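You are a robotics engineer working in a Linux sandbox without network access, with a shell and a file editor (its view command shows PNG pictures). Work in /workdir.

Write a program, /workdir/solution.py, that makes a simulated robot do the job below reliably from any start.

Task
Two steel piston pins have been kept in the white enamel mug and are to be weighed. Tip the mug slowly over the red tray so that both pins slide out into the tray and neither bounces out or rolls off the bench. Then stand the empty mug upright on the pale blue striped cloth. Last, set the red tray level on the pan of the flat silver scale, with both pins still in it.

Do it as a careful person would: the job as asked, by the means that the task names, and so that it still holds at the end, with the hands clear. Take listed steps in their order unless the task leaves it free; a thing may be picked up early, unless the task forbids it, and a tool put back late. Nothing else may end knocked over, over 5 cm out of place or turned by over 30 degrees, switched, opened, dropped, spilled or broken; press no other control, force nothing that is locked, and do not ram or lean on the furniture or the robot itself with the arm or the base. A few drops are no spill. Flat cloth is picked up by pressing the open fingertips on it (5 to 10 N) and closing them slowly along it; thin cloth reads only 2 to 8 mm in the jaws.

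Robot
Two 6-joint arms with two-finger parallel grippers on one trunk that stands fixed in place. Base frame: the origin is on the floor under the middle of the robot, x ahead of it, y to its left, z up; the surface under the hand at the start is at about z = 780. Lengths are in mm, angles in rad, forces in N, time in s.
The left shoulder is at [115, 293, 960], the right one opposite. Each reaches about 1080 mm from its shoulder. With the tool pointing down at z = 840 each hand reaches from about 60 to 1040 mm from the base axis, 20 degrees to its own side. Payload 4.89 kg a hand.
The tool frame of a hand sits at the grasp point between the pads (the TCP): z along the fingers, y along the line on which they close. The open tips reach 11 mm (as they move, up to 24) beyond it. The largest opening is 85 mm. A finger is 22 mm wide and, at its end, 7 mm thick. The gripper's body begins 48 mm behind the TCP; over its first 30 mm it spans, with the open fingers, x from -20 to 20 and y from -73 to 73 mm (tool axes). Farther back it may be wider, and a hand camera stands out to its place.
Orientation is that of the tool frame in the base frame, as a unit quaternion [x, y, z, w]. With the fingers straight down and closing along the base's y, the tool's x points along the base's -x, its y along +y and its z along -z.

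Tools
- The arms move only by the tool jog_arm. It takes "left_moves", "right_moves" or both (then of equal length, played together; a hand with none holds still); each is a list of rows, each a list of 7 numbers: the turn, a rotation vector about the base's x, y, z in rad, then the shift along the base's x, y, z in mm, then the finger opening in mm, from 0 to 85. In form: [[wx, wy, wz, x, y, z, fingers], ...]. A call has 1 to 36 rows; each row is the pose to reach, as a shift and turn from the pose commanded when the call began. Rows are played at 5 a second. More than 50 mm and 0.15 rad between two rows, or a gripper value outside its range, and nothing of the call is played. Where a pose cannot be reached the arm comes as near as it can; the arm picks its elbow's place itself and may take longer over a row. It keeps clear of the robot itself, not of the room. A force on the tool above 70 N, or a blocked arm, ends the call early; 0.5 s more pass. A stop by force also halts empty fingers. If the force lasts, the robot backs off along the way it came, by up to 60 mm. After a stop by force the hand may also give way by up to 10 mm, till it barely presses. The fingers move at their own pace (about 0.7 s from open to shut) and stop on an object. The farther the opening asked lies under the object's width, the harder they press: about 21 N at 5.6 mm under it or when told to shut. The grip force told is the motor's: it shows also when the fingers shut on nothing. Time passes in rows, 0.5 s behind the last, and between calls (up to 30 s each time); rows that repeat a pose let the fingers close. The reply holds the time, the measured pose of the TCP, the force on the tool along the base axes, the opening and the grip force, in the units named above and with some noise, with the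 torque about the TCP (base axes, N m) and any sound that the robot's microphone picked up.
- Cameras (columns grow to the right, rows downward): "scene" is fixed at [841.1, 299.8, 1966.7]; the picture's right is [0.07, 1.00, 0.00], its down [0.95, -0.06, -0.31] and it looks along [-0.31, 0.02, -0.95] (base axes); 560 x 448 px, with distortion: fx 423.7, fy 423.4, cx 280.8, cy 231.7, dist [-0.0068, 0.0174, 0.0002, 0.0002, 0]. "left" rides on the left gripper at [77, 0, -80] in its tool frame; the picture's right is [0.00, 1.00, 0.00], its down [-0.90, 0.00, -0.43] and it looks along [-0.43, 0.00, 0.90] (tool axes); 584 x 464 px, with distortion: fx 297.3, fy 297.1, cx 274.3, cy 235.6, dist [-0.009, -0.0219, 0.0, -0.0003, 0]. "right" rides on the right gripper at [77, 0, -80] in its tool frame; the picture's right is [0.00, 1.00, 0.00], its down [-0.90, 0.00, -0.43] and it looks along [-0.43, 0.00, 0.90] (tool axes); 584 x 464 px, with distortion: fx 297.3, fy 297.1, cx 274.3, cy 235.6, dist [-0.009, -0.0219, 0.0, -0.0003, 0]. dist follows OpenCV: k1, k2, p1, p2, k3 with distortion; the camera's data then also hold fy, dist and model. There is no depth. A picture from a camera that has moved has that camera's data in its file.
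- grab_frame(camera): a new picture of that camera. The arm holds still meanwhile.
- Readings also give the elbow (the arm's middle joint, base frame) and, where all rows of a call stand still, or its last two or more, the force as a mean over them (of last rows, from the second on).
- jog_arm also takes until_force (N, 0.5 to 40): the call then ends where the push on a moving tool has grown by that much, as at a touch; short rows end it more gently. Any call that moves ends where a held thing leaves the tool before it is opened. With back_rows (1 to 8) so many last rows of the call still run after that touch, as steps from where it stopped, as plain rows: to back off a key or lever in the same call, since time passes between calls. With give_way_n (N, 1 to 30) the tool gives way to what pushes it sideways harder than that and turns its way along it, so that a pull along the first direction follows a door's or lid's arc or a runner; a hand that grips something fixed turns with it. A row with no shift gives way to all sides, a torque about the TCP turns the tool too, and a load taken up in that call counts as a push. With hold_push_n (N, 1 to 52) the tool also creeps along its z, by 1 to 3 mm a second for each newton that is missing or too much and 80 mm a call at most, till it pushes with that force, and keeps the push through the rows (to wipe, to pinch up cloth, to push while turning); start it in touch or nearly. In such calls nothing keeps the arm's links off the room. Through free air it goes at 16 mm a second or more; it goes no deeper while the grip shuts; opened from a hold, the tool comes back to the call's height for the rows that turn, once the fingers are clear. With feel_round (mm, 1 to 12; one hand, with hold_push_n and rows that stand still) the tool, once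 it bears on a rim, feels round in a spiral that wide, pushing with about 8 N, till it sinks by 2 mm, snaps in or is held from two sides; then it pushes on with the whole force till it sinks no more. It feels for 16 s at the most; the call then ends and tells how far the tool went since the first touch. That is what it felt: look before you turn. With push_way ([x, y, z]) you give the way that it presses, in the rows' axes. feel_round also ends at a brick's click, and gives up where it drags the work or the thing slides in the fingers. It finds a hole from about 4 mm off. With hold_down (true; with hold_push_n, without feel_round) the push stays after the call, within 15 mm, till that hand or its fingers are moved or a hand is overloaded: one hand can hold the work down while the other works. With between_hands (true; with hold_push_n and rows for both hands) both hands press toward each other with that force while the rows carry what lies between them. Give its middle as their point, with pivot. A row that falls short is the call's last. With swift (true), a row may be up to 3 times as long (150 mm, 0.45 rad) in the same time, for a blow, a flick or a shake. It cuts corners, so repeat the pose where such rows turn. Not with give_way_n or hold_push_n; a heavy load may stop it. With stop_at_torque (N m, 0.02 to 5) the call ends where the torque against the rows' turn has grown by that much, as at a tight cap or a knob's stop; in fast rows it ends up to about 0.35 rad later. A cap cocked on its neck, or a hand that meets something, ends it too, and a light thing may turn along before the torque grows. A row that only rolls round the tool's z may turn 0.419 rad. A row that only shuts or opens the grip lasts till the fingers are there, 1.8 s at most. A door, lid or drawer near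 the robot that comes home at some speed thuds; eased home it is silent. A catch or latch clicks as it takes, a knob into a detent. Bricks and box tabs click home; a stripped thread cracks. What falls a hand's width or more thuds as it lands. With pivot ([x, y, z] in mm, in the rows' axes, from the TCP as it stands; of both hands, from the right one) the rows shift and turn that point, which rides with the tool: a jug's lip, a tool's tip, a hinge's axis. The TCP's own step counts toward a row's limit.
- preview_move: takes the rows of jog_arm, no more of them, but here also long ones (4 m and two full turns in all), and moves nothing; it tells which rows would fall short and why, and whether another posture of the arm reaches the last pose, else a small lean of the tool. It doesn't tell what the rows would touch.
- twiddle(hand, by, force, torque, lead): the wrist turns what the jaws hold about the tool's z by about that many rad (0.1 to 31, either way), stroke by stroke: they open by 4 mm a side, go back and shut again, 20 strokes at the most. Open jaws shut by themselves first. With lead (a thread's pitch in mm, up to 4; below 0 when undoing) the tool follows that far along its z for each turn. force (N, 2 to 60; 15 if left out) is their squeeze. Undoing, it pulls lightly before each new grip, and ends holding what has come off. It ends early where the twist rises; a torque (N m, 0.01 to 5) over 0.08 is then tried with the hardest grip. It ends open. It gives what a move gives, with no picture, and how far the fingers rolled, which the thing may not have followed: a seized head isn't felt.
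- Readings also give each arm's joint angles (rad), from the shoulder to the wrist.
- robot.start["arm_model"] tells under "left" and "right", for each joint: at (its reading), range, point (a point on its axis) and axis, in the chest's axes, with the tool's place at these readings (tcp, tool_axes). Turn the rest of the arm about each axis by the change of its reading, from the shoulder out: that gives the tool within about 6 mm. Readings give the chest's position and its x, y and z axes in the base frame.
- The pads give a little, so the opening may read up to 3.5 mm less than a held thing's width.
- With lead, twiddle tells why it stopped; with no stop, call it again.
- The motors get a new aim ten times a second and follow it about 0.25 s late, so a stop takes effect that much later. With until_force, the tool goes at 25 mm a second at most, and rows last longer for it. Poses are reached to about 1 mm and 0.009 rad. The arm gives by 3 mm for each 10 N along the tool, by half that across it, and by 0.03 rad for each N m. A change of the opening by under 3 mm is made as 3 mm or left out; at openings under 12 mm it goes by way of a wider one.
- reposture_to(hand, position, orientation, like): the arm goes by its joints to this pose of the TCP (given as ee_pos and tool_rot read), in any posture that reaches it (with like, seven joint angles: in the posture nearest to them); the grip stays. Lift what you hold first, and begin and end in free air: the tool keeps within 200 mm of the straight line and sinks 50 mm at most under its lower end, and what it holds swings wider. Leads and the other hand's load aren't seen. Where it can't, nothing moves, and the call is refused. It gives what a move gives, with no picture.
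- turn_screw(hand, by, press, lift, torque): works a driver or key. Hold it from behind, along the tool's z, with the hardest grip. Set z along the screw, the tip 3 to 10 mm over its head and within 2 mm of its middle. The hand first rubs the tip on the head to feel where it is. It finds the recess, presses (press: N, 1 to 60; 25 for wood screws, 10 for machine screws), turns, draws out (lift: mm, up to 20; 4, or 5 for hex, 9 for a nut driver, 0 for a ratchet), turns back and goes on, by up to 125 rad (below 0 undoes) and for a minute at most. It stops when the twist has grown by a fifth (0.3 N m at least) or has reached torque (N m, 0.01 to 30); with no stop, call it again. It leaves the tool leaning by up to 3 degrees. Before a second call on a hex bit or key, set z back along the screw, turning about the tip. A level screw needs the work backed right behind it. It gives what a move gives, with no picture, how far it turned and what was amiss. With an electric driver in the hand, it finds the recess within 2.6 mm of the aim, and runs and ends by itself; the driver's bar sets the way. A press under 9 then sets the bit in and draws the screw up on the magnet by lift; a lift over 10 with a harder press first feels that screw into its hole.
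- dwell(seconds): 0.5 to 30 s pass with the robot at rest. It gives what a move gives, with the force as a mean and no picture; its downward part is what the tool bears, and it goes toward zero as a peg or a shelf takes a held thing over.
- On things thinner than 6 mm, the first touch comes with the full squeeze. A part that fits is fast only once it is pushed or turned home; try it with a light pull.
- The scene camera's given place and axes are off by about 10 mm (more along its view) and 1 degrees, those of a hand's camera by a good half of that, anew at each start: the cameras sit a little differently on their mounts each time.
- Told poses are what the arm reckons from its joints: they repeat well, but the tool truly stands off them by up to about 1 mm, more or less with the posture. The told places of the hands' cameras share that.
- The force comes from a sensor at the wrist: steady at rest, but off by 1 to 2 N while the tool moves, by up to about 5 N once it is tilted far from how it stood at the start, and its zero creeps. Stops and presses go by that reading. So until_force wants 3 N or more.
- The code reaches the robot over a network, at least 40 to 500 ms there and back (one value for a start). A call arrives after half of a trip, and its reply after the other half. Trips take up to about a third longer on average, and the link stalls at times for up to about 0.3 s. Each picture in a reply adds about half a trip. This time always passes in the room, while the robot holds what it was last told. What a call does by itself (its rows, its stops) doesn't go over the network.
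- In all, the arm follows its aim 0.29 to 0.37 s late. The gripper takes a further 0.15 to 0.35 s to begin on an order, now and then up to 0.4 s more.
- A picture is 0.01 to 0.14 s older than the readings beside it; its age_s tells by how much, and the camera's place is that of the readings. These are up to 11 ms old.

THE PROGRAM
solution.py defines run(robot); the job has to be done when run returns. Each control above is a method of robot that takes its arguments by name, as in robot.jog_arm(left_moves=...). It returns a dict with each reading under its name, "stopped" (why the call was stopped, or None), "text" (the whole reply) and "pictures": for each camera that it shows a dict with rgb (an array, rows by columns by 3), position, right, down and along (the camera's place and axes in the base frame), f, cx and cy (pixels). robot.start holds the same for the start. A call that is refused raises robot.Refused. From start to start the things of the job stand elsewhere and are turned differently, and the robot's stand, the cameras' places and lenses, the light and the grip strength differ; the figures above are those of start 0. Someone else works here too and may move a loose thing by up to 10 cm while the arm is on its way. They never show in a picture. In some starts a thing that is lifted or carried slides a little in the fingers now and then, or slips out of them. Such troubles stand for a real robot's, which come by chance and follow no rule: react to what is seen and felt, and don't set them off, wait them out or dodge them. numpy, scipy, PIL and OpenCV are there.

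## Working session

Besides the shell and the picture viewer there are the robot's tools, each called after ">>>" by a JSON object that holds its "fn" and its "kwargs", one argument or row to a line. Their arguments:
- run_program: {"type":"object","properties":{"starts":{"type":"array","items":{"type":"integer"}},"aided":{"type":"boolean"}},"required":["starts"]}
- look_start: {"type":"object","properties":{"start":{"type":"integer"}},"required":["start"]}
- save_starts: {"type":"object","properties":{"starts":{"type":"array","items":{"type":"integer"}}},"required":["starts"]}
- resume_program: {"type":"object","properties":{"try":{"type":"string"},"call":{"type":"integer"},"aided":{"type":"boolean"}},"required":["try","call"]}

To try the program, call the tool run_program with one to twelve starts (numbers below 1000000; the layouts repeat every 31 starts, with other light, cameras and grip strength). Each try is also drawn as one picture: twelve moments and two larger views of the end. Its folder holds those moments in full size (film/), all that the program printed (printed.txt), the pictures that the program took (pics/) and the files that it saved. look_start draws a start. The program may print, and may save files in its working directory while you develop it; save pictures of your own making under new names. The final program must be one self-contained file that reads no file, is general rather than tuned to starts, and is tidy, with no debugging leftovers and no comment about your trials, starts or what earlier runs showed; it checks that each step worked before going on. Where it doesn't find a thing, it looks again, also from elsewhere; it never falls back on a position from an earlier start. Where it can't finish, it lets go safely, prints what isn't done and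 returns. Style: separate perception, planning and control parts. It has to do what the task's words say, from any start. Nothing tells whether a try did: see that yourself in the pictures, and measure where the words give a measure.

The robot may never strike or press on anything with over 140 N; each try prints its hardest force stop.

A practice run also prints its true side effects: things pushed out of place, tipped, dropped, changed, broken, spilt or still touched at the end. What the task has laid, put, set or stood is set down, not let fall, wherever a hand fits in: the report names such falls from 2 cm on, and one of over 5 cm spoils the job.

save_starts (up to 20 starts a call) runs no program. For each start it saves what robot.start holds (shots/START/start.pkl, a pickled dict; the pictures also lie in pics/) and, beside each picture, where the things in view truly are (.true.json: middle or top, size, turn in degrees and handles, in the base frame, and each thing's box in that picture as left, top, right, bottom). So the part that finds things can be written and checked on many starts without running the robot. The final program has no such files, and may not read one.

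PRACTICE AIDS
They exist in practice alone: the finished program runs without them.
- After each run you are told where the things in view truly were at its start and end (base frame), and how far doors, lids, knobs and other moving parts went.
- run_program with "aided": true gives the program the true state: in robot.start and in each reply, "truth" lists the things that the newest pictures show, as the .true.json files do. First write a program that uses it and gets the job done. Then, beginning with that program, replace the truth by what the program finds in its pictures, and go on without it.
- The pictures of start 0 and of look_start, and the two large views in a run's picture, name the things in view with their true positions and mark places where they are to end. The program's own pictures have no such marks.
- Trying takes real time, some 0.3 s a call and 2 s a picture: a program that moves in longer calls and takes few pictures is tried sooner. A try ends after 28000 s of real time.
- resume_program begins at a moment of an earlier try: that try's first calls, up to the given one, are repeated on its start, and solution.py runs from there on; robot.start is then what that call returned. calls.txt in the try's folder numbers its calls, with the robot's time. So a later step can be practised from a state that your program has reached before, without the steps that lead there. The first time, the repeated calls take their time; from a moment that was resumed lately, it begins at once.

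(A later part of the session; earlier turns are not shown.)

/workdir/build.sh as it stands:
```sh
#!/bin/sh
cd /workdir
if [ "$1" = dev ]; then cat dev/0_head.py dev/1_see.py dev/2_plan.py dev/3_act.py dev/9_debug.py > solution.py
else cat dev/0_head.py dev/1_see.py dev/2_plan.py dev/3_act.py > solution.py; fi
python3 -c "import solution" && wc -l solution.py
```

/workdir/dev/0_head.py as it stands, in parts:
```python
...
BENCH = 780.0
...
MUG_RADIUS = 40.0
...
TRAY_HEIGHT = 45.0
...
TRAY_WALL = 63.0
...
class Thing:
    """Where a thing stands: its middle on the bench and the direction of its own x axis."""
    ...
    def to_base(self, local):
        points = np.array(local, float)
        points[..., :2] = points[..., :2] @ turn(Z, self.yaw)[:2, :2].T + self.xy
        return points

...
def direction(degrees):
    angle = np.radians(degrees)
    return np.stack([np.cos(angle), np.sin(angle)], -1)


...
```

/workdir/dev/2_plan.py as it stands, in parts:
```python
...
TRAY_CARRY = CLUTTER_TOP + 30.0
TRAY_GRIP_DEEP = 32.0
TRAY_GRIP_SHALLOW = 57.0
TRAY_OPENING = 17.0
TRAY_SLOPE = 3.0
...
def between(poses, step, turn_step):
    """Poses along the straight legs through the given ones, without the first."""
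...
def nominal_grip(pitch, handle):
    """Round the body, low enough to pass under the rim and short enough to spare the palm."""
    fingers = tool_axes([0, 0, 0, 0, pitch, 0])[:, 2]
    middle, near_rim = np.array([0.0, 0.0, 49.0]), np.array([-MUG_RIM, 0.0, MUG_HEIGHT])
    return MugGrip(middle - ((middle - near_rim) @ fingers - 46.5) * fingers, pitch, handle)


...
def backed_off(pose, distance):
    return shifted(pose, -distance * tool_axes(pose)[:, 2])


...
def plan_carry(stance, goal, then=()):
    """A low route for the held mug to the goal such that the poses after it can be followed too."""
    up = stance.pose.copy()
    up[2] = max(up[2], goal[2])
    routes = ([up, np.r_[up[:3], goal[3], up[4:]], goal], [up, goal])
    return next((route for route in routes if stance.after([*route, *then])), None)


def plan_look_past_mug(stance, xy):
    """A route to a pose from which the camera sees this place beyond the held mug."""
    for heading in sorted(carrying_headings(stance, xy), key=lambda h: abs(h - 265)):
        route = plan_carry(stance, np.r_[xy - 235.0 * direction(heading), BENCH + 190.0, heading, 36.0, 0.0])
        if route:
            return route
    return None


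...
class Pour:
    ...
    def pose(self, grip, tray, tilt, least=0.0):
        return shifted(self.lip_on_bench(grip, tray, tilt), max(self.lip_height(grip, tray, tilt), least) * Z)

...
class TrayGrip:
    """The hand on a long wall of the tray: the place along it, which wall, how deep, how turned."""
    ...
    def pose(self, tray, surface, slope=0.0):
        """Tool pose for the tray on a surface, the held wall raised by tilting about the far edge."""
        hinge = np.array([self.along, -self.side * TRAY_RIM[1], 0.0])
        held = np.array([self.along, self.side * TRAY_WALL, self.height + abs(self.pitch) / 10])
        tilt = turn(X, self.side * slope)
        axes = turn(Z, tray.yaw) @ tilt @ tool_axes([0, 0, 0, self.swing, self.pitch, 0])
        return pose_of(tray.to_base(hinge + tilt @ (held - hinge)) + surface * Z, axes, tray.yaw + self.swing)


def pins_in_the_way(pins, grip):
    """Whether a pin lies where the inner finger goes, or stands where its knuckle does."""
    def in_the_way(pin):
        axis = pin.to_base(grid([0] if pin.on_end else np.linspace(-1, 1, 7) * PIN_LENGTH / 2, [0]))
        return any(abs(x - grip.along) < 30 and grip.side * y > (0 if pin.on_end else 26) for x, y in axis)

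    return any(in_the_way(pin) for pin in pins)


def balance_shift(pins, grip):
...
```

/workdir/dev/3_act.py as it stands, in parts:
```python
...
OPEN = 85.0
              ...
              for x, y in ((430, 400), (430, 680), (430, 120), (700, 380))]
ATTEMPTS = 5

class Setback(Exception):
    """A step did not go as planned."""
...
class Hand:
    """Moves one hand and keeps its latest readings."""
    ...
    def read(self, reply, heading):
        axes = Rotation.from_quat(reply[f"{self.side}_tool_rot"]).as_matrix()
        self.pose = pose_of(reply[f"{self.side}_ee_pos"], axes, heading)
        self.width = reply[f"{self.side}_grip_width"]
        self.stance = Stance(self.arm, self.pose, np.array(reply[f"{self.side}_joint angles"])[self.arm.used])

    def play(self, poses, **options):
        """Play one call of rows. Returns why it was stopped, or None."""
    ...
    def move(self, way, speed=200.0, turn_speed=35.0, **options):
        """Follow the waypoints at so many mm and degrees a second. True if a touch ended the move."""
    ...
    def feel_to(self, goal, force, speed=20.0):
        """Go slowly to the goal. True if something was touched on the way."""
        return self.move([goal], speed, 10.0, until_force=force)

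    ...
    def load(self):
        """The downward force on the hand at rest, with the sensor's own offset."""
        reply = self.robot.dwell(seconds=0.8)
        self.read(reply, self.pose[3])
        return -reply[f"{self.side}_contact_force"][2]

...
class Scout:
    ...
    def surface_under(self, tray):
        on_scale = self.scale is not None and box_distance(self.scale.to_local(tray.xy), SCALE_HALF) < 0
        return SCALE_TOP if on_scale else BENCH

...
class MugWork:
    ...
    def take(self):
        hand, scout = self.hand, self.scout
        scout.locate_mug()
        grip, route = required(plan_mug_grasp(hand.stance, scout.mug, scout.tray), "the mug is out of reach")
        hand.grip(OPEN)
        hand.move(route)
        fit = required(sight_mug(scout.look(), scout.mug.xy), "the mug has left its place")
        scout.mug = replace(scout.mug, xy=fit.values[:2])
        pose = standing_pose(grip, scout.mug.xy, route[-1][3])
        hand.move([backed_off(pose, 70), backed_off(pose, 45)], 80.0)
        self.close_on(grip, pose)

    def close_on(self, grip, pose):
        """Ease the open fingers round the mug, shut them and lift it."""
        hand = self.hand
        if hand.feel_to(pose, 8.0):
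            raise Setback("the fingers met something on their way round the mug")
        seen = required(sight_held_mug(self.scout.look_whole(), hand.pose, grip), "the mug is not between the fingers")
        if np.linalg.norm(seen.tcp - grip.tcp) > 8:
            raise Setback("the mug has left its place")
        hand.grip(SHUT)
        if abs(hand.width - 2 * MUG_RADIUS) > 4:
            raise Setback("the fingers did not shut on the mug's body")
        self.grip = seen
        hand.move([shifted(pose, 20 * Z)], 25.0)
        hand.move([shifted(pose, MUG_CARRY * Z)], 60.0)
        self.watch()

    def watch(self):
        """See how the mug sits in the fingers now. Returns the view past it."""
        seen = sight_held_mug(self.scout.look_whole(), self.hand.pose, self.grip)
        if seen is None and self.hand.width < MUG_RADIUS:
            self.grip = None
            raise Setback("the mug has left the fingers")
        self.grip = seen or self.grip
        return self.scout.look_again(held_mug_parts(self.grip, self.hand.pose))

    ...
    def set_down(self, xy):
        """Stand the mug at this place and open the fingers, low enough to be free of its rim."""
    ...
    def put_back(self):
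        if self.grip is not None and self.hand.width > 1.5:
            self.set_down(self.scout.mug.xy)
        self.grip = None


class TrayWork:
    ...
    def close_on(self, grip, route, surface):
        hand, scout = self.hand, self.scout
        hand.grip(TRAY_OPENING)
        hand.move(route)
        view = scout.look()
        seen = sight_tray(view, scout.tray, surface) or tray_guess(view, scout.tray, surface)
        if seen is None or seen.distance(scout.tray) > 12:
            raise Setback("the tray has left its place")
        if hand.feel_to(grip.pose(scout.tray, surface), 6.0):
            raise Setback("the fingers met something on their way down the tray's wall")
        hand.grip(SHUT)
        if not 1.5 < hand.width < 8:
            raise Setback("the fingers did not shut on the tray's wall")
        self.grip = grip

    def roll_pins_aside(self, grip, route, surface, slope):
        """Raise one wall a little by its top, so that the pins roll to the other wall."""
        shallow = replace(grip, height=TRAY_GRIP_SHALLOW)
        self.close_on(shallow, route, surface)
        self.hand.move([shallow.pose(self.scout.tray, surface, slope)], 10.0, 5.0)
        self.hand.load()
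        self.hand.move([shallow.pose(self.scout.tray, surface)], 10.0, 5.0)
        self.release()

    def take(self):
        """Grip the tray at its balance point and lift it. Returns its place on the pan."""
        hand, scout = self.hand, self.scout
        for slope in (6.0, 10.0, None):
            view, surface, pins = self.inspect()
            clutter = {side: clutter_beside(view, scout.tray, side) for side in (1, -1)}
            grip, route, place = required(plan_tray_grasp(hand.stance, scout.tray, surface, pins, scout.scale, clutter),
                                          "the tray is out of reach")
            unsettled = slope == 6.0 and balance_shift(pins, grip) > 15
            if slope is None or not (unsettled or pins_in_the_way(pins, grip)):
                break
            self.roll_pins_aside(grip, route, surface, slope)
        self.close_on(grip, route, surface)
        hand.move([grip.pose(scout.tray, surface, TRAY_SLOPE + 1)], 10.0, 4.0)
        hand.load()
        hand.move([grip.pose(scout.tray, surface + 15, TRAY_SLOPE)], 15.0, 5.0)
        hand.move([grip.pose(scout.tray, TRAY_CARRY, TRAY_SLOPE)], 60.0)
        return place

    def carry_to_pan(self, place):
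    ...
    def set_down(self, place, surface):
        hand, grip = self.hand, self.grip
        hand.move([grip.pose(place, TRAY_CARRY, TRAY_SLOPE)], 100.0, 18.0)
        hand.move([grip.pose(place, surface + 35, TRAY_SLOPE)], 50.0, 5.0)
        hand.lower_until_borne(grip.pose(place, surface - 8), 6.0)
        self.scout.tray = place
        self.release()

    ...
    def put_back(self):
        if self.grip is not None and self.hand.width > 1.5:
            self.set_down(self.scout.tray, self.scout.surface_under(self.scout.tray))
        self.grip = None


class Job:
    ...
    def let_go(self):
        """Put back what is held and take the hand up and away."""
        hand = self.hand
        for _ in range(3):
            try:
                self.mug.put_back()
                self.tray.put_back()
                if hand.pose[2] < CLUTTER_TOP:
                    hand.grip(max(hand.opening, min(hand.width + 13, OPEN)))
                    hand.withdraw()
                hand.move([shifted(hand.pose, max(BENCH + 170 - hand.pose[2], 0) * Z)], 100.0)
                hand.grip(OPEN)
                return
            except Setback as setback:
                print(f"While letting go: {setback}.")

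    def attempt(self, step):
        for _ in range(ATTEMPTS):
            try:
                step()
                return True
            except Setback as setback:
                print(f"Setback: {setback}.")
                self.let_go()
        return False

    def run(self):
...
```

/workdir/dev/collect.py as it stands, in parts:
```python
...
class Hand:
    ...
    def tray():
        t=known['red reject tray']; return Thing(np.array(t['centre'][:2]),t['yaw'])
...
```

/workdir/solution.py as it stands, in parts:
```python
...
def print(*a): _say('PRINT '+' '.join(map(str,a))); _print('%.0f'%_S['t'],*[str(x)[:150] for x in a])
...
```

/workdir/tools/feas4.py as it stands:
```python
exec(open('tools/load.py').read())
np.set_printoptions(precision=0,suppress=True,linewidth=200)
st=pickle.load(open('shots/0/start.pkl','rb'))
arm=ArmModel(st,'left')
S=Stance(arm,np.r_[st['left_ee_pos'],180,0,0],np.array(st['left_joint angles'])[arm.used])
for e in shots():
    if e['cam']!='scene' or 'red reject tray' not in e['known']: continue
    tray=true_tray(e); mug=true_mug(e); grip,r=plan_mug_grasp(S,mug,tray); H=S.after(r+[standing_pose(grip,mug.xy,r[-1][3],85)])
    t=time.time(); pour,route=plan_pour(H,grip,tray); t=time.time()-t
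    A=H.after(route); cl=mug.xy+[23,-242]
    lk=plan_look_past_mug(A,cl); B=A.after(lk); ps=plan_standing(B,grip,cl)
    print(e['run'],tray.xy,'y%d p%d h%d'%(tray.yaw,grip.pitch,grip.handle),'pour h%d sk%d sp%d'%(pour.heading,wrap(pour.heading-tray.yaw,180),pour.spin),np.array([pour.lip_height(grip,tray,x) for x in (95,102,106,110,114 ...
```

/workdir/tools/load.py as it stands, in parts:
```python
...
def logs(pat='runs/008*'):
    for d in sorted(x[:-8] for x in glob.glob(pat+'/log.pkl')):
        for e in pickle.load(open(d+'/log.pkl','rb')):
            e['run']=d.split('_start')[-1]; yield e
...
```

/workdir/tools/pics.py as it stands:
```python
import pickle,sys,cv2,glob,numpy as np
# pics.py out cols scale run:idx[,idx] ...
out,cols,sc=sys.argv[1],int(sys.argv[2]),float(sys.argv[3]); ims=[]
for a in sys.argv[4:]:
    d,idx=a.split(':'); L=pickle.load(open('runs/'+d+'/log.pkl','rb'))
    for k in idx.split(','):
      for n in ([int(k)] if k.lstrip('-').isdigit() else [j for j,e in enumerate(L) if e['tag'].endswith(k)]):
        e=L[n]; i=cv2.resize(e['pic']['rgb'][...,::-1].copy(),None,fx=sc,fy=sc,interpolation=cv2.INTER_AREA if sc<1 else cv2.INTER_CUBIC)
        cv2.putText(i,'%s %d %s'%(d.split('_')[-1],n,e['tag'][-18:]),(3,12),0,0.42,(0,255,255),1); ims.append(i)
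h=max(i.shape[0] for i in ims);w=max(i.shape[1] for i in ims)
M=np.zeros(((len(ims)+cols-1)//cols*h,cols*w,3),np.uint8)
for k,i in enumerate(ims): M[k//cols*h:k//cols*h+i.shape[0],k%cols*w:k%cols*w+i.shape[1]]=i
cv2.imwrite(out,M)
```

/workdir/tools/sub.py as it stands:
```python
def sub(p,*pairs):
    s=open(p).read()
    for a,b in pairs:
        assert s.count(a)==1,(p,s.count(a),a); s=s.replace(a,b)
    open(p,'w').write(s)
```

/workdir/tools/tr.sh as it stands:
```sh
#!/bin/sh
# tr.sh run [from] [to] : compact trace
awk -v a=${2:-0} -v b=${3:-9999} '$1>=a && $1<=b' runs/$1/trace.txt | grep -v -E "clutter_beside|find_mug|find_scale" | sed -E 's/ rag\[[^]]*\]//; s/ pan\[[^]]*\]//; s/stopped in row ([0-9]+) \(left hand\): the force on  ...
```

```bash
cd /workdir && tools/tr.sh 014_start18 28 185 | cut -c1-240
```

```text
 28.5 #9 pic3 prepare/survey [371,388,966,250,11,0] w85.3 mug[340,325,820,-90,0] tray[358,782,802,-127,0] pin[324,340,817,-90,0] pin[356,340,817,-90,0] | sight_mug=S(347.9,328.9,z778 m1.00) | calibrate=[[11.3,5.1,-1.1,-0.3,0.2,0.1] 0.17]
 32.8 #11 pic4 locate_tray/inspect [382,809,997,235,12,0] w85.3 mug[340,325,820,-90,0] tray[358,782,802,-127,0] pin[324,340,817,-90,0] pin[356,340,817,-90,0] | tray_guess=(356,780,y55) | sight_tray=(356,781,y53)
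 36.8 #13 pic5 take/locate_mug [351,392,1016,270,12,0] w85.3 mug[340,325,820,-90,0] tray[358,782,802,-127,0] pin[324,340,817,-90,0] pin[356,340,817,-90,0] | sight_mug=S(338.6,338.5,z780 m1.00) | plan_mug_grasp=[G(-5,51,p68,h0) R3[339,417,86
 42.3 #16 pic6 pour/take [339,417,860,270,68,0] w85.3 mug[340,325,820,-90,0] tray[358,782,802,-127,0] pin[324,340,817,-90,0] pin[356,340,817,-90,0] | sight_mug=S(338.4,338.5,z780 m0.82)
 47.6 #18 STOP close_on/feel_to TOUCH r12 w85.3 z831.1
 47.6 PRINT Setback: the fingers met something on their way round the mug.
 57.7 #24 pic7 locate_tray/inspect [392,829,997,234,12,0] w85.3 mug[340,325,820,-90,0] tray[358,782,802,-127,0] pin[324,340,817,-90,0] pin[356,340,817,-90,0] | tray_guess=(356,781,y55) | sight_tray=(357,781,y53)
 61.7 #26 pic8 take/locate_mug [338,398,1016,270,11,0] w85.3 mug[340,325,820,-90,0] tray[358,782,802,-127,0] pin[324,340,817,-90,0] pin[356,340,817,-90,0] | sight_mug=S(338.6,338.1,z780 m1.00) | plan_mug_grasp=[G(-5,51,p68,h0) R3[339,417,86
 67.2 #29 pic9 pour/take [339,416,861,270,68,0] w85.3 mug[340,325,820,-90,0] tray[358,782,802,-127,0] pin[324,340,817,-90,0] pin[356,340,817,-90,0] | sight_mug=S(338.4,337.8,z780 m0.77)
 72.2 #32 pic10 take/close_on [339,342,831,270,68,0] w85.3 mug[340,324,820,-90,0] tray[358,782,802,-127,0] pin[324,339,817,-90,0] pin[356,339,817,-90,0] | held=G(-4,50,p68,h0)
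 78.4 #36 pic11 close_on/watch [339,342,916,270,68,0] w80.0 mug[339,323,905,-91,0] tray[358,782,802,-127,0] pin[323,339,902,-91,0] pin[355,338,902,-91,0] | held=G(-4,51,p68,h0) | plan_pour=[Pour(h233 sp0) R3[348,769,965,233,0,0]]
 90.7 #39 pic12 hover_over_tray/watch [347,769,965,233,0,0] w80.0 mug[349,772,943,-130,68] tray[358,782,802,-127,0] pin[340,780,937,-150,68] pin[361,764,937,-99,68] | held=G(-5,49,p68,h0) | tray_guess=(357,781,y55) | sight_tray=(356,781,y53
 94.3 #41 pic13 tip/watch [394,831,900,233,-19,0] w80.0 mug[400,840,881,-144,87] tray[358,782,802,-127,0] pin[392,849,875,162,87] pin[413,834,876,-51,87] | held=G(-4,49,p68,h0)
 96.6 #43 pic14 tip/watch [390,827,870,233,-27,0] w80.0 mug[397,837,852,66,95] tray[358,782,802,-127,0] pin[389,847,847,115,95] pin[410,832,848,-14,95] | held=G(-4,49,p68,h0)
 100.6 #45 pic15 tip/watch [386,821,865,233,-36,0] w80.0 mug[395,833,849,58,104] tray[358,782,802,-127,0] pin[387,844,844,86,104] pin[408,829,845,14,104] | held=G(-4,49,p68,h0)
 105.2 #47 pic16 tip/watch [380,814,865,233,-46,0] w80.0 mug[390,828,853,56,114] tray[358,782,802,-127,0] pin[335,778,801,60,97] pin[369,764,805,-120,78] | held=G(-2,49,p68,h0)
 114.6 #51 pic17 tip/watch [347,769,965,233,0,0] w80.0 mug[349,771,942,-128,65] tray[358,782,802,-127,0] pin[326,777,797,-38,90] pin[373,764,797,154,90] | held=G(-5,50,p65,h0) | mug_is_empty=True | plan_look_past_mug=R3[356,319,970,270,36,0
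 121.9 #52 STOP stand_on_cloth stopped in row 29 (left hand): the held thing left the tool; the commanded pose is now the measured one w0.0 z969.3
 121.9 #52 SOUND stand_on_cloth heard: thud
 121.9 PRINT Setback: stopped in row 29 (left hand): the held thing left the tool; the commanded pose is now the measured one.
 127.1 #56 pic18 stands_on_cloth/locate_mug [338,397,1097,270,11,0] w84.7 mug[380,359,820,-98,0] tray[358,782,802,-127,0] pin[326,777,797,-38,90] pin[373,764,797,154,90] | sight_mug=S(379.8,372.5,z780 m1.00)
 129.7 #58 pic19 stands_on_cloth/locate_mug [380,432,1095,270,12,0] w84.7 mug[380,359,820,-98,0] tray[358,782,802,-127,0] pin[326,777,797,-38,90] pin[373,764,797,154,90] | sight_mug=S(380.0,372.3,z780 m1.00) | find_cloth=None
 133.9 #60 pic20 stands_on_cloth/locate_cloth [356,143,1067,270,12,0] w84.7 mug[380,359,820,-98,0] tray[358,782,802,-127,0] pin[326,777,797,-38,90] pin[373,764,797,154,90] | find_cloth=(364,96,y0)
 137.5 #62 pic21 take/locate_mug [379,432,1016,270,12,0] w84.7 mug[380,359,820,-98,0] tray[358,782,802,-127,0] pin[326,777,797,-38,90] pin[373,764,797,154,90] | sight_mug=S(380.2,372.4,z780 m1.00) | plan_mug_grasp=[G(-5,51,p68,h0) R3[390,45
 142.8 #65 pic22 stand_on_cloth/take [390,451,861,262,68,0] w84.7 mug[380,359,820,-98,0] tray[358,782,802,-127,0] pin[326,777,797,-38,90] pin[373,764,797,154,90] | sight_mug=S(379.8,371.7,z780 m0.82)
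 147.9 #68 pic23 take/close_on [381,377,831,262,68,0] w84.7 mug[379,358,820,-98,0] tray[358,782,802,-127,0] pin[326,777,797,-38,90] pin[373,764,797,154,90] | held=G(-5,51,p68,h0)
 153.6 #71 STOP take/close_on stopped in row 5 (left hand): the held thing left the tool; the commanded pose is now the measured one w21.2 z894.9
 153.6 PRINT Setback: stopped in row 5 (left hand): the held thing left the tool; the commanded pose is now the measured one. | plan_standing=[R3[380,376,916,262,68,0] 80]
 155.0 #73 pic24 set_down/watch [381,376,916,261,68,0] w0.0 mug[382,378,820,-116,0] tray[358,782,802,-127,0] pin[326,777,797,-38,90] pin[373,764,797,154,90] | held=None
 155.0 PRINT While letting go: the mug has left the fingers.
 161.9 #77 pic25 stands_on_cloth/locate_mug [380,431,1097,270,11,0] w85.3 mug[382,378,820,-116,0] tray[358,782,802,-127,0] pin[326,777,797,-38,90] pin[373,764,797,154,90] | sight_mug=S(386.8,389.6,z780 m1.00) | find_cloth=None
 166.2 #79 pic26 stands_on_cloth/locate_cloth [363,155,1066,270,11,0] w85.3 mug[382,378,820,-116,0] tray[358,782,802,-127,0] pin[326,777,797,-38,90] pin[373,764,797,154,90] | find_cloth=(364,96,y0)
 170.0 #81 pic27 take/locate_mug [387,450,1016,270,12,0] w85.3 mug[382,378,820,-116,0] tray[358,782,802,-127,0] pin[326,777,797,-38,90] pin[373,764,797,154,90] | sight_mug=S(386.7,390.0,z780 m1.00) | plan_mug_grasp=[G(-5,51,p68,h0) R3[423,4
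 175.4 #84 pic28 stand_on_cloth/take [422,460,861,243,68,0] w85.3 mug[382,378,820,-116,0] tray[358,782,802,-127,0] pin[326,777,797,-38,90] pin[373,764,797,154,90] | sight_mug=S(386.6,389.5,z780 m0.82)
 180.3 #87 pic29 take/close_on [388,394,830,243,68,0] w85.3 mug[381,377,820,-116,0] tray[358,782,802,-127,0] pin[326,777,797,-38,90] pin[373,764,797,154,90] | held=G(-4,50,p68,h0)
```

```bash
cd /workdir && ls runs/014_start2 runs/014_start2/film; sed -n '76,84p;108,112p' runs/014_start2/calls.txt | cut -c1-400; grep -n "plan_tray_grasp" runs/014_start2/trace.txt | cut -c1-200; tools/tr.sh 014_start12 125 185 | cut -c1-260
```

```text
runs/014_start2:
calls.txt
film
film.png
log.pkl
pics
printed.txt
solution.py
trace.txt

runs/014_start2/film:
00_0s.png
01_23s.png
02_43s.png
03_67s.png
04_90s.png
05_113s.png
06_138s.png
07_167s.png
08_197s.png
09_247s.png
10_298s.png
11_339s.png
76 180.2 s jog_arm
77 181.9 s dwell
78 184.0 s jog_arm
79 186.8 s jog_arm
80 190.1 s jog_arm
81 191.2 s jog_arm
82 193.6 s jog_arm
83 197.3 s jog_arm
84 197.7 s grab_frame
108 247.1 s jog_arm
109 249.9 s jog_arm
110 251.8 s jog_arm
111 252.9 s jog_arm
112 254.9 s jog_arm
74: 143.5    plan_tray_grasp -> [TG(a-12 s1 sw180 p0) R3[315, 707, 872, 251, 0, 0] (818,325,y90)]
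84: 167.2    plan_tray_grasp -> [TG(a-5 s1 sw180 p0) R3[316, 713, 872, 251, 0, 0] (818,325,y90)]
102: 206.3    plan_tray_grasp -> [TG(a-1 s1 sw180 p0) R3[343, 632, 872, 255, 0, 0] (818,325,y90)]
113: 230.1    plan_tray_grasp -> [TG(a-1 s1 sw180 p0) R3[343, 632, 872, 254, 0, 0] (818,325,y90)]
129: 264.4    plan_tray_grasp -> [TG(a7 s1 sw180 p0) R3[344, 622, 872, 256, 0, 0] (818,325,y90)]
140: 288.0    plan_tray_grasp -> [TG(a6 s1 sw180 p0) R3[343, 621, 872, 255, 0, 0] (818,325,y90)]

 134.6 #60 pic21 set_on_scale/locate_scale [793,208,1004,91,12,0] w85.3 mug[364,32,821,-90,0] tray[356,488,802,-148,0] pin[371,464,797,124,90] pin[368,524,797,-68,90] | sight_scale=(799,277,y-0)
 140.5 #62 pic22 locate_tray/inspect [405,521,997,212,11,0] w85.3 mug[364,32,821,-90,0] tray[356,488,802,-148,0] pin[371,464,797,124,90] pin[368,524,797,-68,90] | tray_guess=(355,490,y30) | sight_tray=(355,490,y31) | find_pins=[(28,24,y174) (0,-26,y6)] | plan_
 144.8 #65 pic23 roll_pins_aside/close_on [330,549,872,212,0,0] w17.3 mug[364,32,821,-90,0] tray[356,488,802,-148,0] pin[371,464,797,124,90] pin[368,524,797,-68,90] | sight_tray=None | tray_guess=(359,490,y30)
 151.7 #68 STOP take/roll_pins_aside stopped in row 8 (left hand): the held thing left the tool; the commanded pose is now the measured one w0.0 z850.8
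 151.7 PRINT Setback: stopped in row 8 (left hand): the held thing left the tool; the commanded pose is now the measured one.
 162.1 #74 pic24 set_on_scale/locate_scale [799,336,1004,269,12,0] w85.0 mug[364,32,821,-90,0] tray[357,487,802,-149,0] pin[381,446,797,121,90] pin[386,481,797,-64,90] | sight_scale=(799,276,y-0)
 166.9 #76 pic25 locate_tray/inspect [406,520,996,211,11,0] w85.0 mug[364,32,821,-90,0] tray[357,487,802,-149,0] pin[381,446,797,121,90] pin[386,481,797,-64,90] | tray_guess=(355,486,y30) | sight_tray=(355,488,y31) | find_pins=[(2,-43,y0) (20,-19,y174)] | plan
 171.3 #79 pic26 take/close_on [330,546,873,211,0,0] w17.6 mug[364,32,821,-90,0] tray[357,487,802,-149,0] pin[381,446,797,121,90] pin[386,481,797,-64,90] | sight_tray=None | tray_guess=(355,488,y30)
 180.1 #83 dwell take/load F[1.4,-0.6,-1.0] T[-0.05,0.22,0.0] w4.0
```

View /workdir/runs/014_start2/film.png

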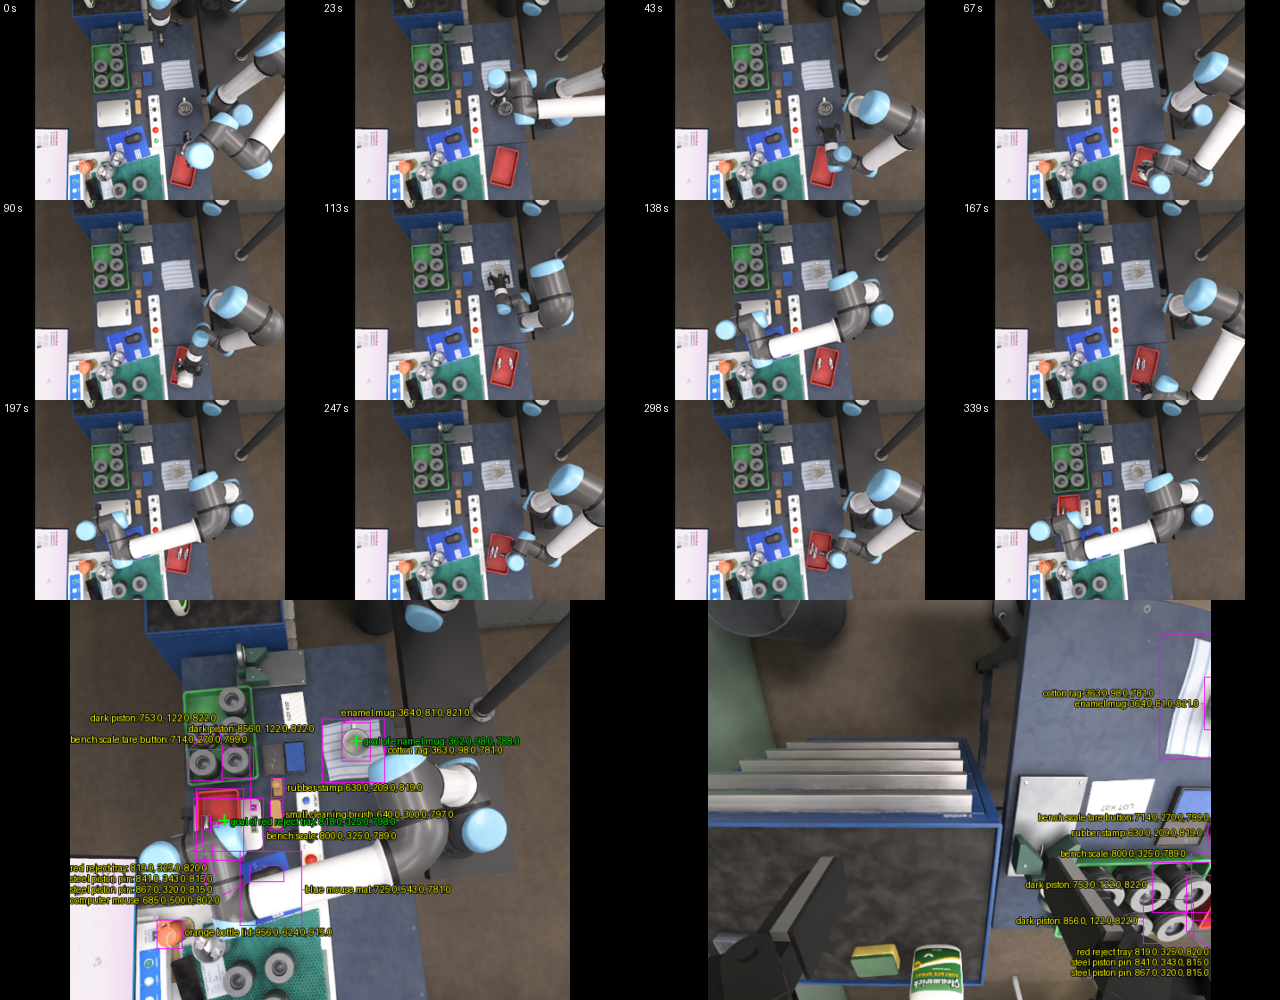

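```bash
cd /workdir && cat dev/0_head.py dev/1_see.py dev/2_plan.py dev/3_act.py > solution.py && cat >> solution.py <<'EOF'

def run(robot):
    from PIL import Image
    print(robot.start['text'][:900])
    for cam in ('left','scene'):
        r=robot.grab_frame(camera=cam); Image.fromarray(r['pictures'][cam]['rgb']).save('p_%s.png'%cam)
        print([(t['name'],t['centre'],t.get('yaw'),t.get('tilt')) for t in r['truth'] if 'tray' in t['name'] or 'pin' in t['name']])
EOF
```

```text
(no output)
```

>>> {"fn": "resume_program", "kwargs": {
  "try": "014_start2",
  "call": 80,
  "aided": true
}}

```text
start 2: the program ran to its end; ended at 192 s after 2 calls; force stops 1, the hardest at 84 N; side effects: none; picture: runs/015_start2/film.png
truly, at the start (base frame, mm): enamel mug middle [340.0, 325.0, 820.0], turned -90.0 degrees; red reject tray middle [379.0, 697.0, 802.0], turned 71.0 degrees; steel piston pin middle [324.0, 340.0, 817.0], turned -90.0 degrees; steel piston pin middle [356.0, 340.0, 817.0], turned -90.0 degrees; cotton rag middle [363.0, 98.0, 781.0], its own corners [[256.0, 195.0, 781.0], [264.0, -3.0, 781.0], [463.0, 5.0, 781.0], [455.0, 202.0, 781.0]], 100% lying open; bench scale pan top [818.0, 325.0, 798.0], turned -90.0 degrees; red stop knob middle [538.0, 459.0, 852.0], slid to 0.0 (shut 0.0, open 7.0); green start button middle [538.0, 525.0, 826.0], slid to -0.0 (shut 0.0, open 2.0); extractor switch middle [535.0, 392.0, 834.0], turned to 40.0 degrees (shut -40.0, open 40.0); white lot card middle [555.0, -60.0, 781.0], turned -87.0 degrees; ink pad middle [600.0, 110.0, 788.0], turned -90.0 degrees; grade dial middle [535.0, 328.0, 834.0], turned to -45.0 degrees (shut -45.0, open 45.0); blue reset button middle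 [538.0, 269.0, 826.0], slid to -0.0 (shut 0.0, open 2.0); rubber stamp middle [630.0, 209.0, 819.0], turned -90.0 degrees; dark piston middle [753.0, 20.0, 822.0], turned -15.0 degrees
truly, at the end (base frame, mm): enamel mug middle [364.0, 81.0, 821.0], turned -90.0 degrees; red reject tray middle [405.0, 616.0, 802.0], turned 75.0 degrees; steel piston pin middle [358.0, 622.0, 797.0], turned -15.0 degrees; steel piston pin middle [399.0, 617.0, 797.0], turned -15.0 degrees; cotton rag middle [363.0, 98.0, 781.0], its own corners [[256.0, 195.0, 781.0], [264.0, -3.0, 781.0], [463.0, 5.0, 781.0], [455.0, 202.0, 781.0]], 100% lying open; bench scale pan top [818.0, 325.0, 798.0], turned -90.0 degrees; green start button middle [538.0, 525.0, 826.0], slid to -0.0 (shut 0.0, open 2.0); red stop knob middle [538.0, 459.0, 852.0], slid to 0.0 (shut 0.0, open 7.0); extractor switch middle [535.0, 392.0, 834.0], turned to 40.0 degrees (shut -40.0, open 40.0); dark piston middle [657.0, 763.0, 822.0], turned 28.0 degrees; computer mouse middle [685.0, 500.0, 802.0], turned -78.0 degrees; grade dial middle [535.0, 328.0, 834.0], turned to -45.0 degrees (shut -45.0, open 45.0); blue mouse mat middle [725.0, 543.0, 781.0], turned -78.0 degrees; silver piston middle [783.0, 610.0, 821.0], turned -30.0 degrees; blue reset button middle [538.0, 269.0, 826.0], slid to -0.0 (shut 0.0, open 2.0); dark piston middle [684.0, 884.0, 822.0], turned -75.0 degrees
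truly, parts that move: red stop knob slides from 0 (shut) to 7 (open) mm: 0 at the start, 0 to 0 on the way, 0 at the end; green start button slides from 0 (shut) to 2 (open) mm: -0 at the start, -0 to -0 on the way, -0 at the end; extractor switch turns from -40 (shut) to 40 (open) degrees: 40 at the start, 40 to 40 on the way, 40 at the end; grade dial turns from -45 (shut) to 45 (open) degrees: -45 at the start, -45 to -45 on the way, -45 at the end; blue reset button slides from 0 (shut) to 2 (open) mm: -0 at the start, -0 to -0 on the way, -0 at the end; bench scale tare button slides from 0 (shut) to 2 (open) mm: -0 at the start, -0 to -0 on the way, -0 at the end
time_s: 190.1
left_ee_pos: [468.4, 604.7, 969.6]
left_tool_rot: [-0.613, 0.789, 0.038, -0.013]
left_contact_force: [0.1, 1.5, 0.1]
left_ft_torque: [-0.21, -0.03, 0.04]
left_grip_width: 0.0
left_gripper_force: 22.7
left_joint angles: [-0.686, -0.031, 0.0, 2.056, 2.0, 1.648, 0.635]
left_elbow: [54.1, 406.1, 1385.0]
right_ee_pos: [418.9, -419.6, 1180.4]
right_tool_rot: [0.001, 1.0, 0.0, 0.0]
right_contact_force: [-1.1, -0.3, 1.0]
right_ft_torque: [0.05, -0.13, 0.0]
right_grip_width: 85.2
right_gripper_force: 0.0
right_joint angles: [-0.38, -0.368, 0.0, 1.772, 1.403, 1.571, -0.38]
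right_elbow: [-79.1, -356.9, 1357.0]
left joints allow a turn about the tool's z of: [3.665, -2.269]
chest position: [-0.2, -0.0, 960.1]
chest axes: [[1.0, -0.0006, 0.0004], [0.0006, 1.0, 0.0], [-0.0004, 0.0, 1.0]]
stops so far: 1, the hardest at 84 N
stopped in row 12 (left hand): the force on the tool passed its 
[('red reject tray', [406.0, 615.0, 803.0], 75.0, 0), ('steel piston pin', [359.0, 621.0, 797.0], -15.0, 90), ('steel piston pin', [386.0, 620.0, 797.0], -13.0, 90)]
[('red reject tray', [405.0, 616.0, 802.0], 75.0, 0), ('steel piston pin', [358.0, 622.0, 797.0], -15.0, 90), ('steel piston pin', [398.0, 617.0, 797.0], -15.0, 90)]
```

```bash
cd /workdir && cat dev/0_head.py dev/1_see.py dev/2_plan.py dev/3_act.py > solution.py && cat >> solution.py <<'EOF'

def run(robot):
    from PIL import Image
    import pickle
    robot.start.setdefault('arm_model', pickle.load(open('/workdir/shots/2/start.pkl','rb'))['arm_model'])
    hand=Hand(robot,'left'); hand.opening=0.0; hand.read(robot.start,251)
    grip=TrayGrip(-5,1,32,180,0)
    goal=grip.pose(Thing(np.array([888.,325.]),90),TRAY_CARRY,TRAY_SLOPE)
    poses=between([hand.pose,goal],20,3.6); print(hand.pose.round(),goal.round(),len(poses))
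    def show(k):
        r=robot.grab_frame(camera='left'); Image.fromarray(r['pictures']['left']['rgb']).save('p_%d.png'%k)
        print(k,hand.pose.round(),hand.width,[(t['centre'],t.get('yaw'),t.get('tilt')) for t in r['truth'] if 'tray' in t['name'] or 'pin' in t['name']])
    show(0)
    for a,b in ((0,4),(4,7),(7,9),(9,11),(11,13)):
        s=hand.play(poses[a:b]); print(s); show(b)
        if s: break
EOF
```

```text
(no output)
```

>>> {"fn": "resume_program", "kwargs": {
  "try": "014_start2",
  "call": 79,
  "aided": true
}}

```text
start 2: the program ran to its end; ended at 197 s after 9 calls; force stops 1, the hardest at 87 N; side effects: reject tray tipped; reject tray is still touched; reject tray doesn't lie flat; picture: runs/016_start2/film.png
truly, at the start (base frame, mm): enamel mug middle [340.0, 325.0, 820.0], turned -90.0 degrees; red reject tray middle [379.0, 697.0, 802.0], turned 71.0 degrees; steel piston pin middle [324.0, 340.0, 817.0], turned -90.0 degrees; steel piston pin middle [356.0, 340.0, 817.0], turned -90.0 degrees; cotton rag middle [363.0, 98.0, 781.0], its own corners [[256.0, 195.0, 781.0], [264.0, -3.0, 781.0], [463.0, 5.0, 781.0], [455.0, 202.0, 781.0]], 100% lying open; bench scale pan top [818.0, 325.0, 798.0], turned -90.0 degrees; red stop knob middle [538.0, 459.0, 852.0], slid to 0.0 (shut 0.0, open 7.0); green start button middle [538.0, 525.0, 826.0], slid to -0.0 (shut 0.0, open 2.0); extractor switch middle [535.0, 392.0, 834.0], turned to 40.0 degrees (shut -40.0, open 40.0); white lot card middle [555.0, -60.0, 781.0], turned -87.0 degrees; ink pad middle [600.0, 110.0, 788.0], turned -90.0 degrees; grade dial middle [535.0, 328.0, 834.0], turned to -45.0 degrees (shut -45.0, open 45.0); blue reset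 button middle [538.0, 269.0, 826.0], slid to -0.0 (shut 0.0, open 2.0); rubber stamp middle [630.0, 209.0, 819.0], turned -90.0 degrees; dark piston middle [753.0, 20.0, 822.0], turned -15.0 degrees
truly, at the end (base frame, mm): enamel mug middle [364.0, 81.0, 821.0], turned -90.0 degrees; red reject tray middle [471.0, 606.0, 877.0], turned 78.0 degrees; steel piston pin middle [477.0, 600.0, 856.0], turned -17.0 degrees; steel piston pin middle [491.0, 596.0, 834.0], turned 62.0 degrees; cotton rag middle [363.0, 98.0, 781.0], its own corners [[256.0, 195.0, 781.0], [264.0, -3.0, 781.0], [463.0, 5.0, 781.0], [455.0, 202.0, 781.0]], 100% lying open; bench scale pan top [818.0, 325.0, 798.0], turned -90.0 degrees; green start button middle [538.0, 525.0, 826.0], slid to -0.0 (shut 0.0, open 2.0); red stop knob middle [538.0, 459.0, 852.0], slid to 0.0 (shut 0.0, open 7.0); extractor switch middle [535.0, 392.0, 834.0], turned to 40.0 degrees (shut -40.0, open 40.0); dark piston middle [657.0, 763.0, 822.0], turned 28.0 degrees; computer mouse middle [685.0, 500.0, 802.0], turned -78.0 degrees; grade dial middle [535.0, 328.0, 834.0], turned to -45.0 degrees (shut -45.0, open 45.0); blue mouse mat middle [725.0, 543.0, 781.0], turned -78.0 degrees; silver piston middle [783.0, 610.0, 821.0], turned -30.0 degrees; dark piston middle [684.0, 884.0, 822.0], turned -75.0 degrees; blue reset button middle [538.0, 269.0, 826.0], slid to -0.0 (shut 0.0, open 2.0)
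truly, parts that move: red stop knob slides from 0 (shut) to 7 (open) mm: 0 at the start, 0 to 0 on the way, 0 at the end; green start button slides from 0 (shut) to 2 (open) mm: -0 at the start, -0 to -0 on the way, -0 at the end; extractor switch turns from -40 (shut) to 40 (open) degrees: 40 at the start, 40 to 40 on the way, 40 at the end; grade dial turns from -45 (shut) to 45 (open) degrees: -45 at the start, -45 to -45 on the way, -45 at the end; blue reset button slides from 0 (shut) to 2 (open) mm: -0 at the start, -0 to -0 on the way, -0 at the end; bench scale tare button slides from 0 (shut) to 2 (open) mm: -0 at the start, -0 to -0 on the way, -0 at the end
[319. 711. 939. 251.  -0.  -3.] [827. 320. 939. 270.  -0.  -3.] 33
0 [319. 711. 939. 251.  -0.  -3.] 10.0 [([355.0, 700.0, 868.0], 71.0, 38), ([367.0, 691.0, 850.0], -19.0, 90), ([387.0, 685.0, 834.0], 160.0, 90)]
None
4 [380. 664. 938. 253.  -0.  -3.] 10.0 [([419.0, 654.0, 869.0], 73.0, 37), ([431.0, 645.0, 851.0], -17.0, 89), ([451.0, 640.0, 836.0], 162.0, 89)]
None
7 [426. 629. 940. 255.  -0.  -4.] 10.0 [([464.0, 620.0, 869.0], 75.0, 37), ([477.0, 611.0, 851.0], -15.0, 90), ([497.0, 607.0, 836.0], 164.0, 90)]
None
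9 [452. 613. 960. 256.  -2.  -5.] 11.6 [([473.0, 609.0, 879.0], 76.0, 55), ([480.0, 603.0, 858.0], -14.0, 90), ([495.0, 600.0, 836.0], 166.0, 90)]
stopped in row 2 (left hand): the force on the tool passed its limit at 87 N (the readings are from after the stop); the commanded pose is now the measured one
11 [457. 612. 962. 255.  -1.  -5.] 10.4 [([472.0, 606.0, 877.0], 78.0, 58), ([478.0, 600.0, 856.0], -17.0, 86), ([491.0, 596.0, 834.0], 61.0, 86)]
```

```bash
cd /workdir && ./build.sh dev && python3 tools/pics.py view/a.png 4 0.6 014_start2:carry_to_pan 014_start12:carry_to_pan 014_start17:carry_to_pan 014_start0:carry_to_pan 014_start8:carry_to_pan 013_start13:carry_to_pan 014_start19:carry_to_pan && python3 - <<'EOF'
import cv2
m=cv2.imread('view/a.png'); p=cv2.resize(cv2.imread('runs/016_start2/p_0.png'),None,fx=.6,fy=.6,interpolation=cv2.INTER_AREA)
m[-p.shape[0]:,-p.shape[1]:]=p; cv2.imwrite('view/a.png',m)
EOF
```

```text
1476 solution.py
```

View /workdir/view/a.png

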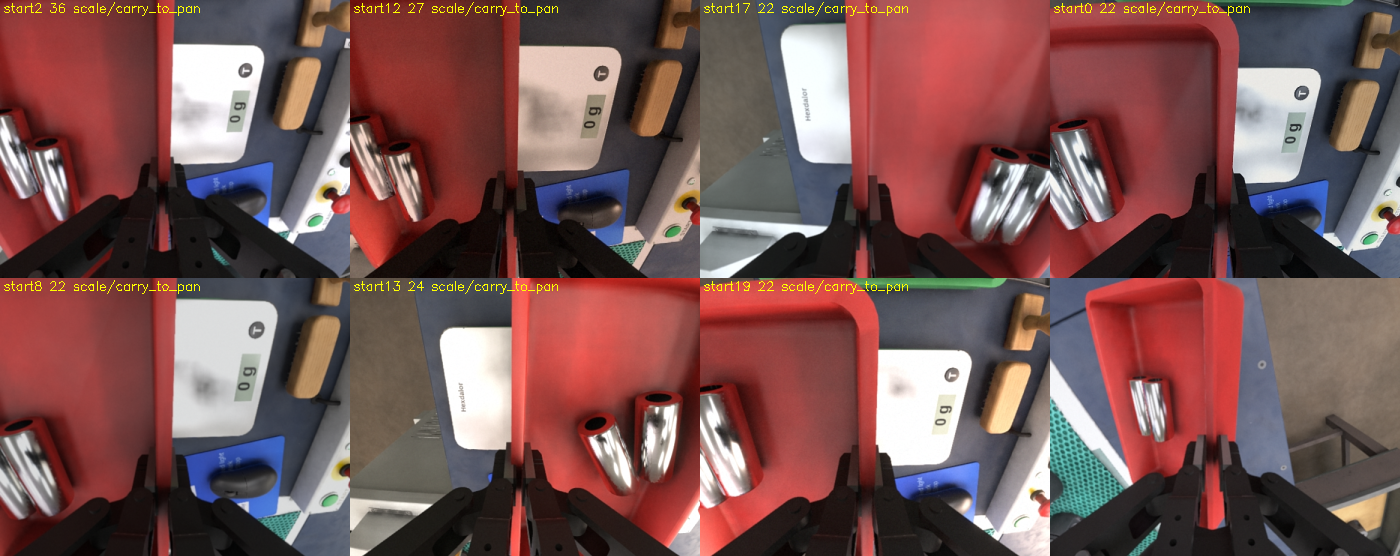

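```bash
cd /workdir && python3 - <<'EOF'
exec(open('tools/load.py').read())
print([(e['run'],e['opening']) for e in logs('runs/01[134]*') if 'carry_to_pan' in e['tag']])
EOF
cat > /tmp/ed2.py <<'EOF'
exec(open('tools/sub.py').read())
sub('dev/2_plan.py',
('''    routes = ([up, np.r_[up[:3], goal[3], up[4:]], goal], [up, goal])
''','''    turned = np.r_[up[:3], goal[3], up[4:]]
    routes = ([up, turned, np.r_[up[:3], goal[3:]], goal], [up, turned, goal], [up, goal])
'''),
('''np.r_[xy - 235.0 * direction(heading), BENCH + 190.0, heading, 36.0, 0.0]''','''np.r_[xy - 290.0 * direction(heading), BENCH + 150.0, heading, 50.0, 0.0]'''),
('''@ fingers - 46.5)''','''@ fingers - 46.0)'''),
('''axes, tray.yaw + self.swing)

''','''axes, tray.yaw + self.swing)

    def tray_under(self, pose):
        yaw = pose[3] - self.swing
        return Thing(Thing(pose[:2], yaw).to_base([-self.along, -self.side * TRAY_WALL]), yaw)

    def laying_down(self, tray, surface):
        """The arc on which a tray that hangs by its rim is laid flat about its far edge."""
        by_rim, upright = replace(self, height=TRAY_HEIGHT + 22), self.pose(tray, surface)[3:]
        return [np.r_[by_rim.pose(tray, surface, slope)[:3], upright] for slope in (45, 35, 25, 15, 6)]

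'''),
('TRAY_GRIP_DEEP = 32.0\n','TRAY_CARRY_HANGING = TRAY_CARRY + 65.0\nTRAY_GRIP_DEEP = 32.0\n'))
sub('dev/3_act.py',
('ATTEMPTS = 5','ATTEMPTS = 6'),
('''        if hand.feel_to(pose, 8.0):
            raise Setback("the fingers met something on their way round the mug")
''','''        if hand.feel_to(pose, 8.0):
            if np.linalg.norm(hand.pose[:3] - pose[:3]) > 5:
                raise Setback("the fingers met something on their way round the mug")
            pose = backed_off(hand.pose, 1.5)
            hand.move([pose])
'''),
('''        if self.grip is not None and self.hand.width > 1.5:
            self.set_down(self.scout.mug.xy)
        self.grip = None
''','''        """Stand a held mug where it came from; remember one that has left the fingers as under them."""
        hand = self.hand
        if self.grip is not None and hand.width > MUG_RADIUS:
            self.set_down(self.scout.mug.xy)
        elif self.grip is not None:
            self.scout.mug = Thing(hand.pose[:2], hand.pose[3] + self.grip.handle)
        self.grip = None
'''),
('''        if seen is None and self.hand.width < MUG_RADIUS:
            self.grip = None
''','''        if seen is None and self.hand.width < MUG_RADIUS:
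'''),
('''        if not 1.5 < hand.width < 8:
            raise Setback("the fingers did not shut on the tray's wall")
        self.grip = grip
''','''        if not self.in_hand() or self.hangs():
            raise Setback("the fingers did not shut on the tray's wall")
        self.grip = grip

    def in_hand(self):
        return self.hand.width > 1.5

    def hangs(self):
        """A tray that has slid down to its rim swings there and prises the fingers apart."""
        return self.hand.width > 6.5

    def check_hold(self):
        if not self.in_hand() or self.hangs():
            raise Setback("the tray has slid in the fingers")
'''),
('''        hand.move([grip.pose(scout.tray, surface + 15, TRAY_SLOPE)], 15.0, 5.0)
        hand.move([grip.pose(scout.tray, TRAY_CARRY, TRAY_SLOPE)], 60.0)
        return place
''','''        for height, speed in ((surface + 15, 15.0), (TRAY_CARRY, 60.0)):
            hand.move([grip.pose(scout.tray, height, TRAY_SLOPE)], speed, 5.0)
            self.check_hold()
        return place
'''),
('''        hand.move([grip.pose(place, TRAY_CARRY, TRAY_SLOPE)], 100.0, 18.0)
        hand.move([grip.pose(place, surface + 35, TRAY_SLOPE)], 50.0, 5.0)
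        hand.lower_until_borne''','''        over = grip.pose(place, TRAY_CARRY_HANGING if self.hangs() else TRAY_CARRY, TRAY_SLOPE)
        if np.linalg.norm(over[:2] - hand.pose[:2]) > 20:
            hand.move([np.r_[hand.pose[:2], over[2], hand.pose[3:]], over], 100.0, 18.0)
        if not self.hangs():
            hand.move([grip.pose(place, surface + 40, TRAY_SLOPE)], 50.0, 5.0)
        if self.hangs():
            hand.move(grip.laying_down(place, surface), 30.0, 5.0)
        hand.lower_until_borne'''),
('''        if self.grip is not None and self.hand.width > 1.5:
            self.set_down(self.scout.tray, self.scout.surface_under(self.scout.tray))
        self.grip = None
''','''        """Set a held tray where it came from; remember one that has left the fingers as under them."""
        scout = self.scout
        if self.grip is not None and self.in_hand():
            self.set_down(scout.tray, scout.surface_under(scout.tray))
        elif self.grip is not None:
            scout.tray = self.grip.tray_under(self.hand.pose)
        self.grip = None
'''),
('''            try:
                self.mug.put_back()
''','''            try:
                hand.load()
                self.mug.put_back()
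'''),
('''                hand.grip(OPEN)
                return
            except Setback as setback:
                print(f"While letting go: {setback}.")
''','''                hand.grip(OPEN)
                return True
            except Setback as setback:
                print(f"While letting go: {setback}.")
        return False
'''),
('''                self.let_go()
        return False
''','''                if not self.let_go():
                    break
        return False
'''))
EOF
python3 /tmp/ed2.py && ./build.sh dev && python3 tools/feas4.py | cut -d' ' -f1,19- | tr '\n' ';'
```

```text
[('15', 4.0), ('4', 4.0), ('5', 3.9), ('6', 4.0), ('10', 4.0), ('11', 4.1), ('12', 4.0), ('13', 4.0), ('14', 3.9), ('7', 3.9), ('8', 4.0), ('9', 4.0), ('0', 4.0), ('1', 4.0), ('12', 5.0), ('16', 3.9), ('17', 4.1), ('18', 4.1), ('19', 3.8), ('2', 4.0), ('3', 3.9), ('8', 4.0)]
1517 solution.py
s0 0.4s look 4 270.0 stand 270.0 80;s1 0.4s look 4 262.0 stand 262.0 80;s2 0.4s look 4 270.0 stand 270.0 80;s3 0.4s look 4 270.0 stand 270.0 80;s4 0.5s look 4 260.0 stand 260.0 80;s5 0.6s look 4 270.0 stand 270.0 80;s6 0.3s look 4 270.0 stand 255.0 80;s7 0.4s look 4 270.0 stand 255.0 80;s8 0.9s look 4 270.0 stand 270.0 80;s9 0.4s look 4 270.0 stand 270.0 80;s10 0.3s look 4 270.0 stand 270.0 80;s11 0.3s look 4 270.0 stand 270.0 80;s12 0.9s look 4 270.0 stand 270.0 80;s13 0.6s look 4 270.0 stand 270.0 80;s14 0.4s look 4 270.0 stand 255.0 80;s15 0.3s look 4 270.0 stand 270.0 80;s16 0.3s look 4 270.0 stand 270.0 80;s17 0.8s look 4 270.0 stand 270.0 80;s18 0.3s look 4 270.0 stand 270.0 80;s19 0.3s look 4 270.0 stand 270.0 80;
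```

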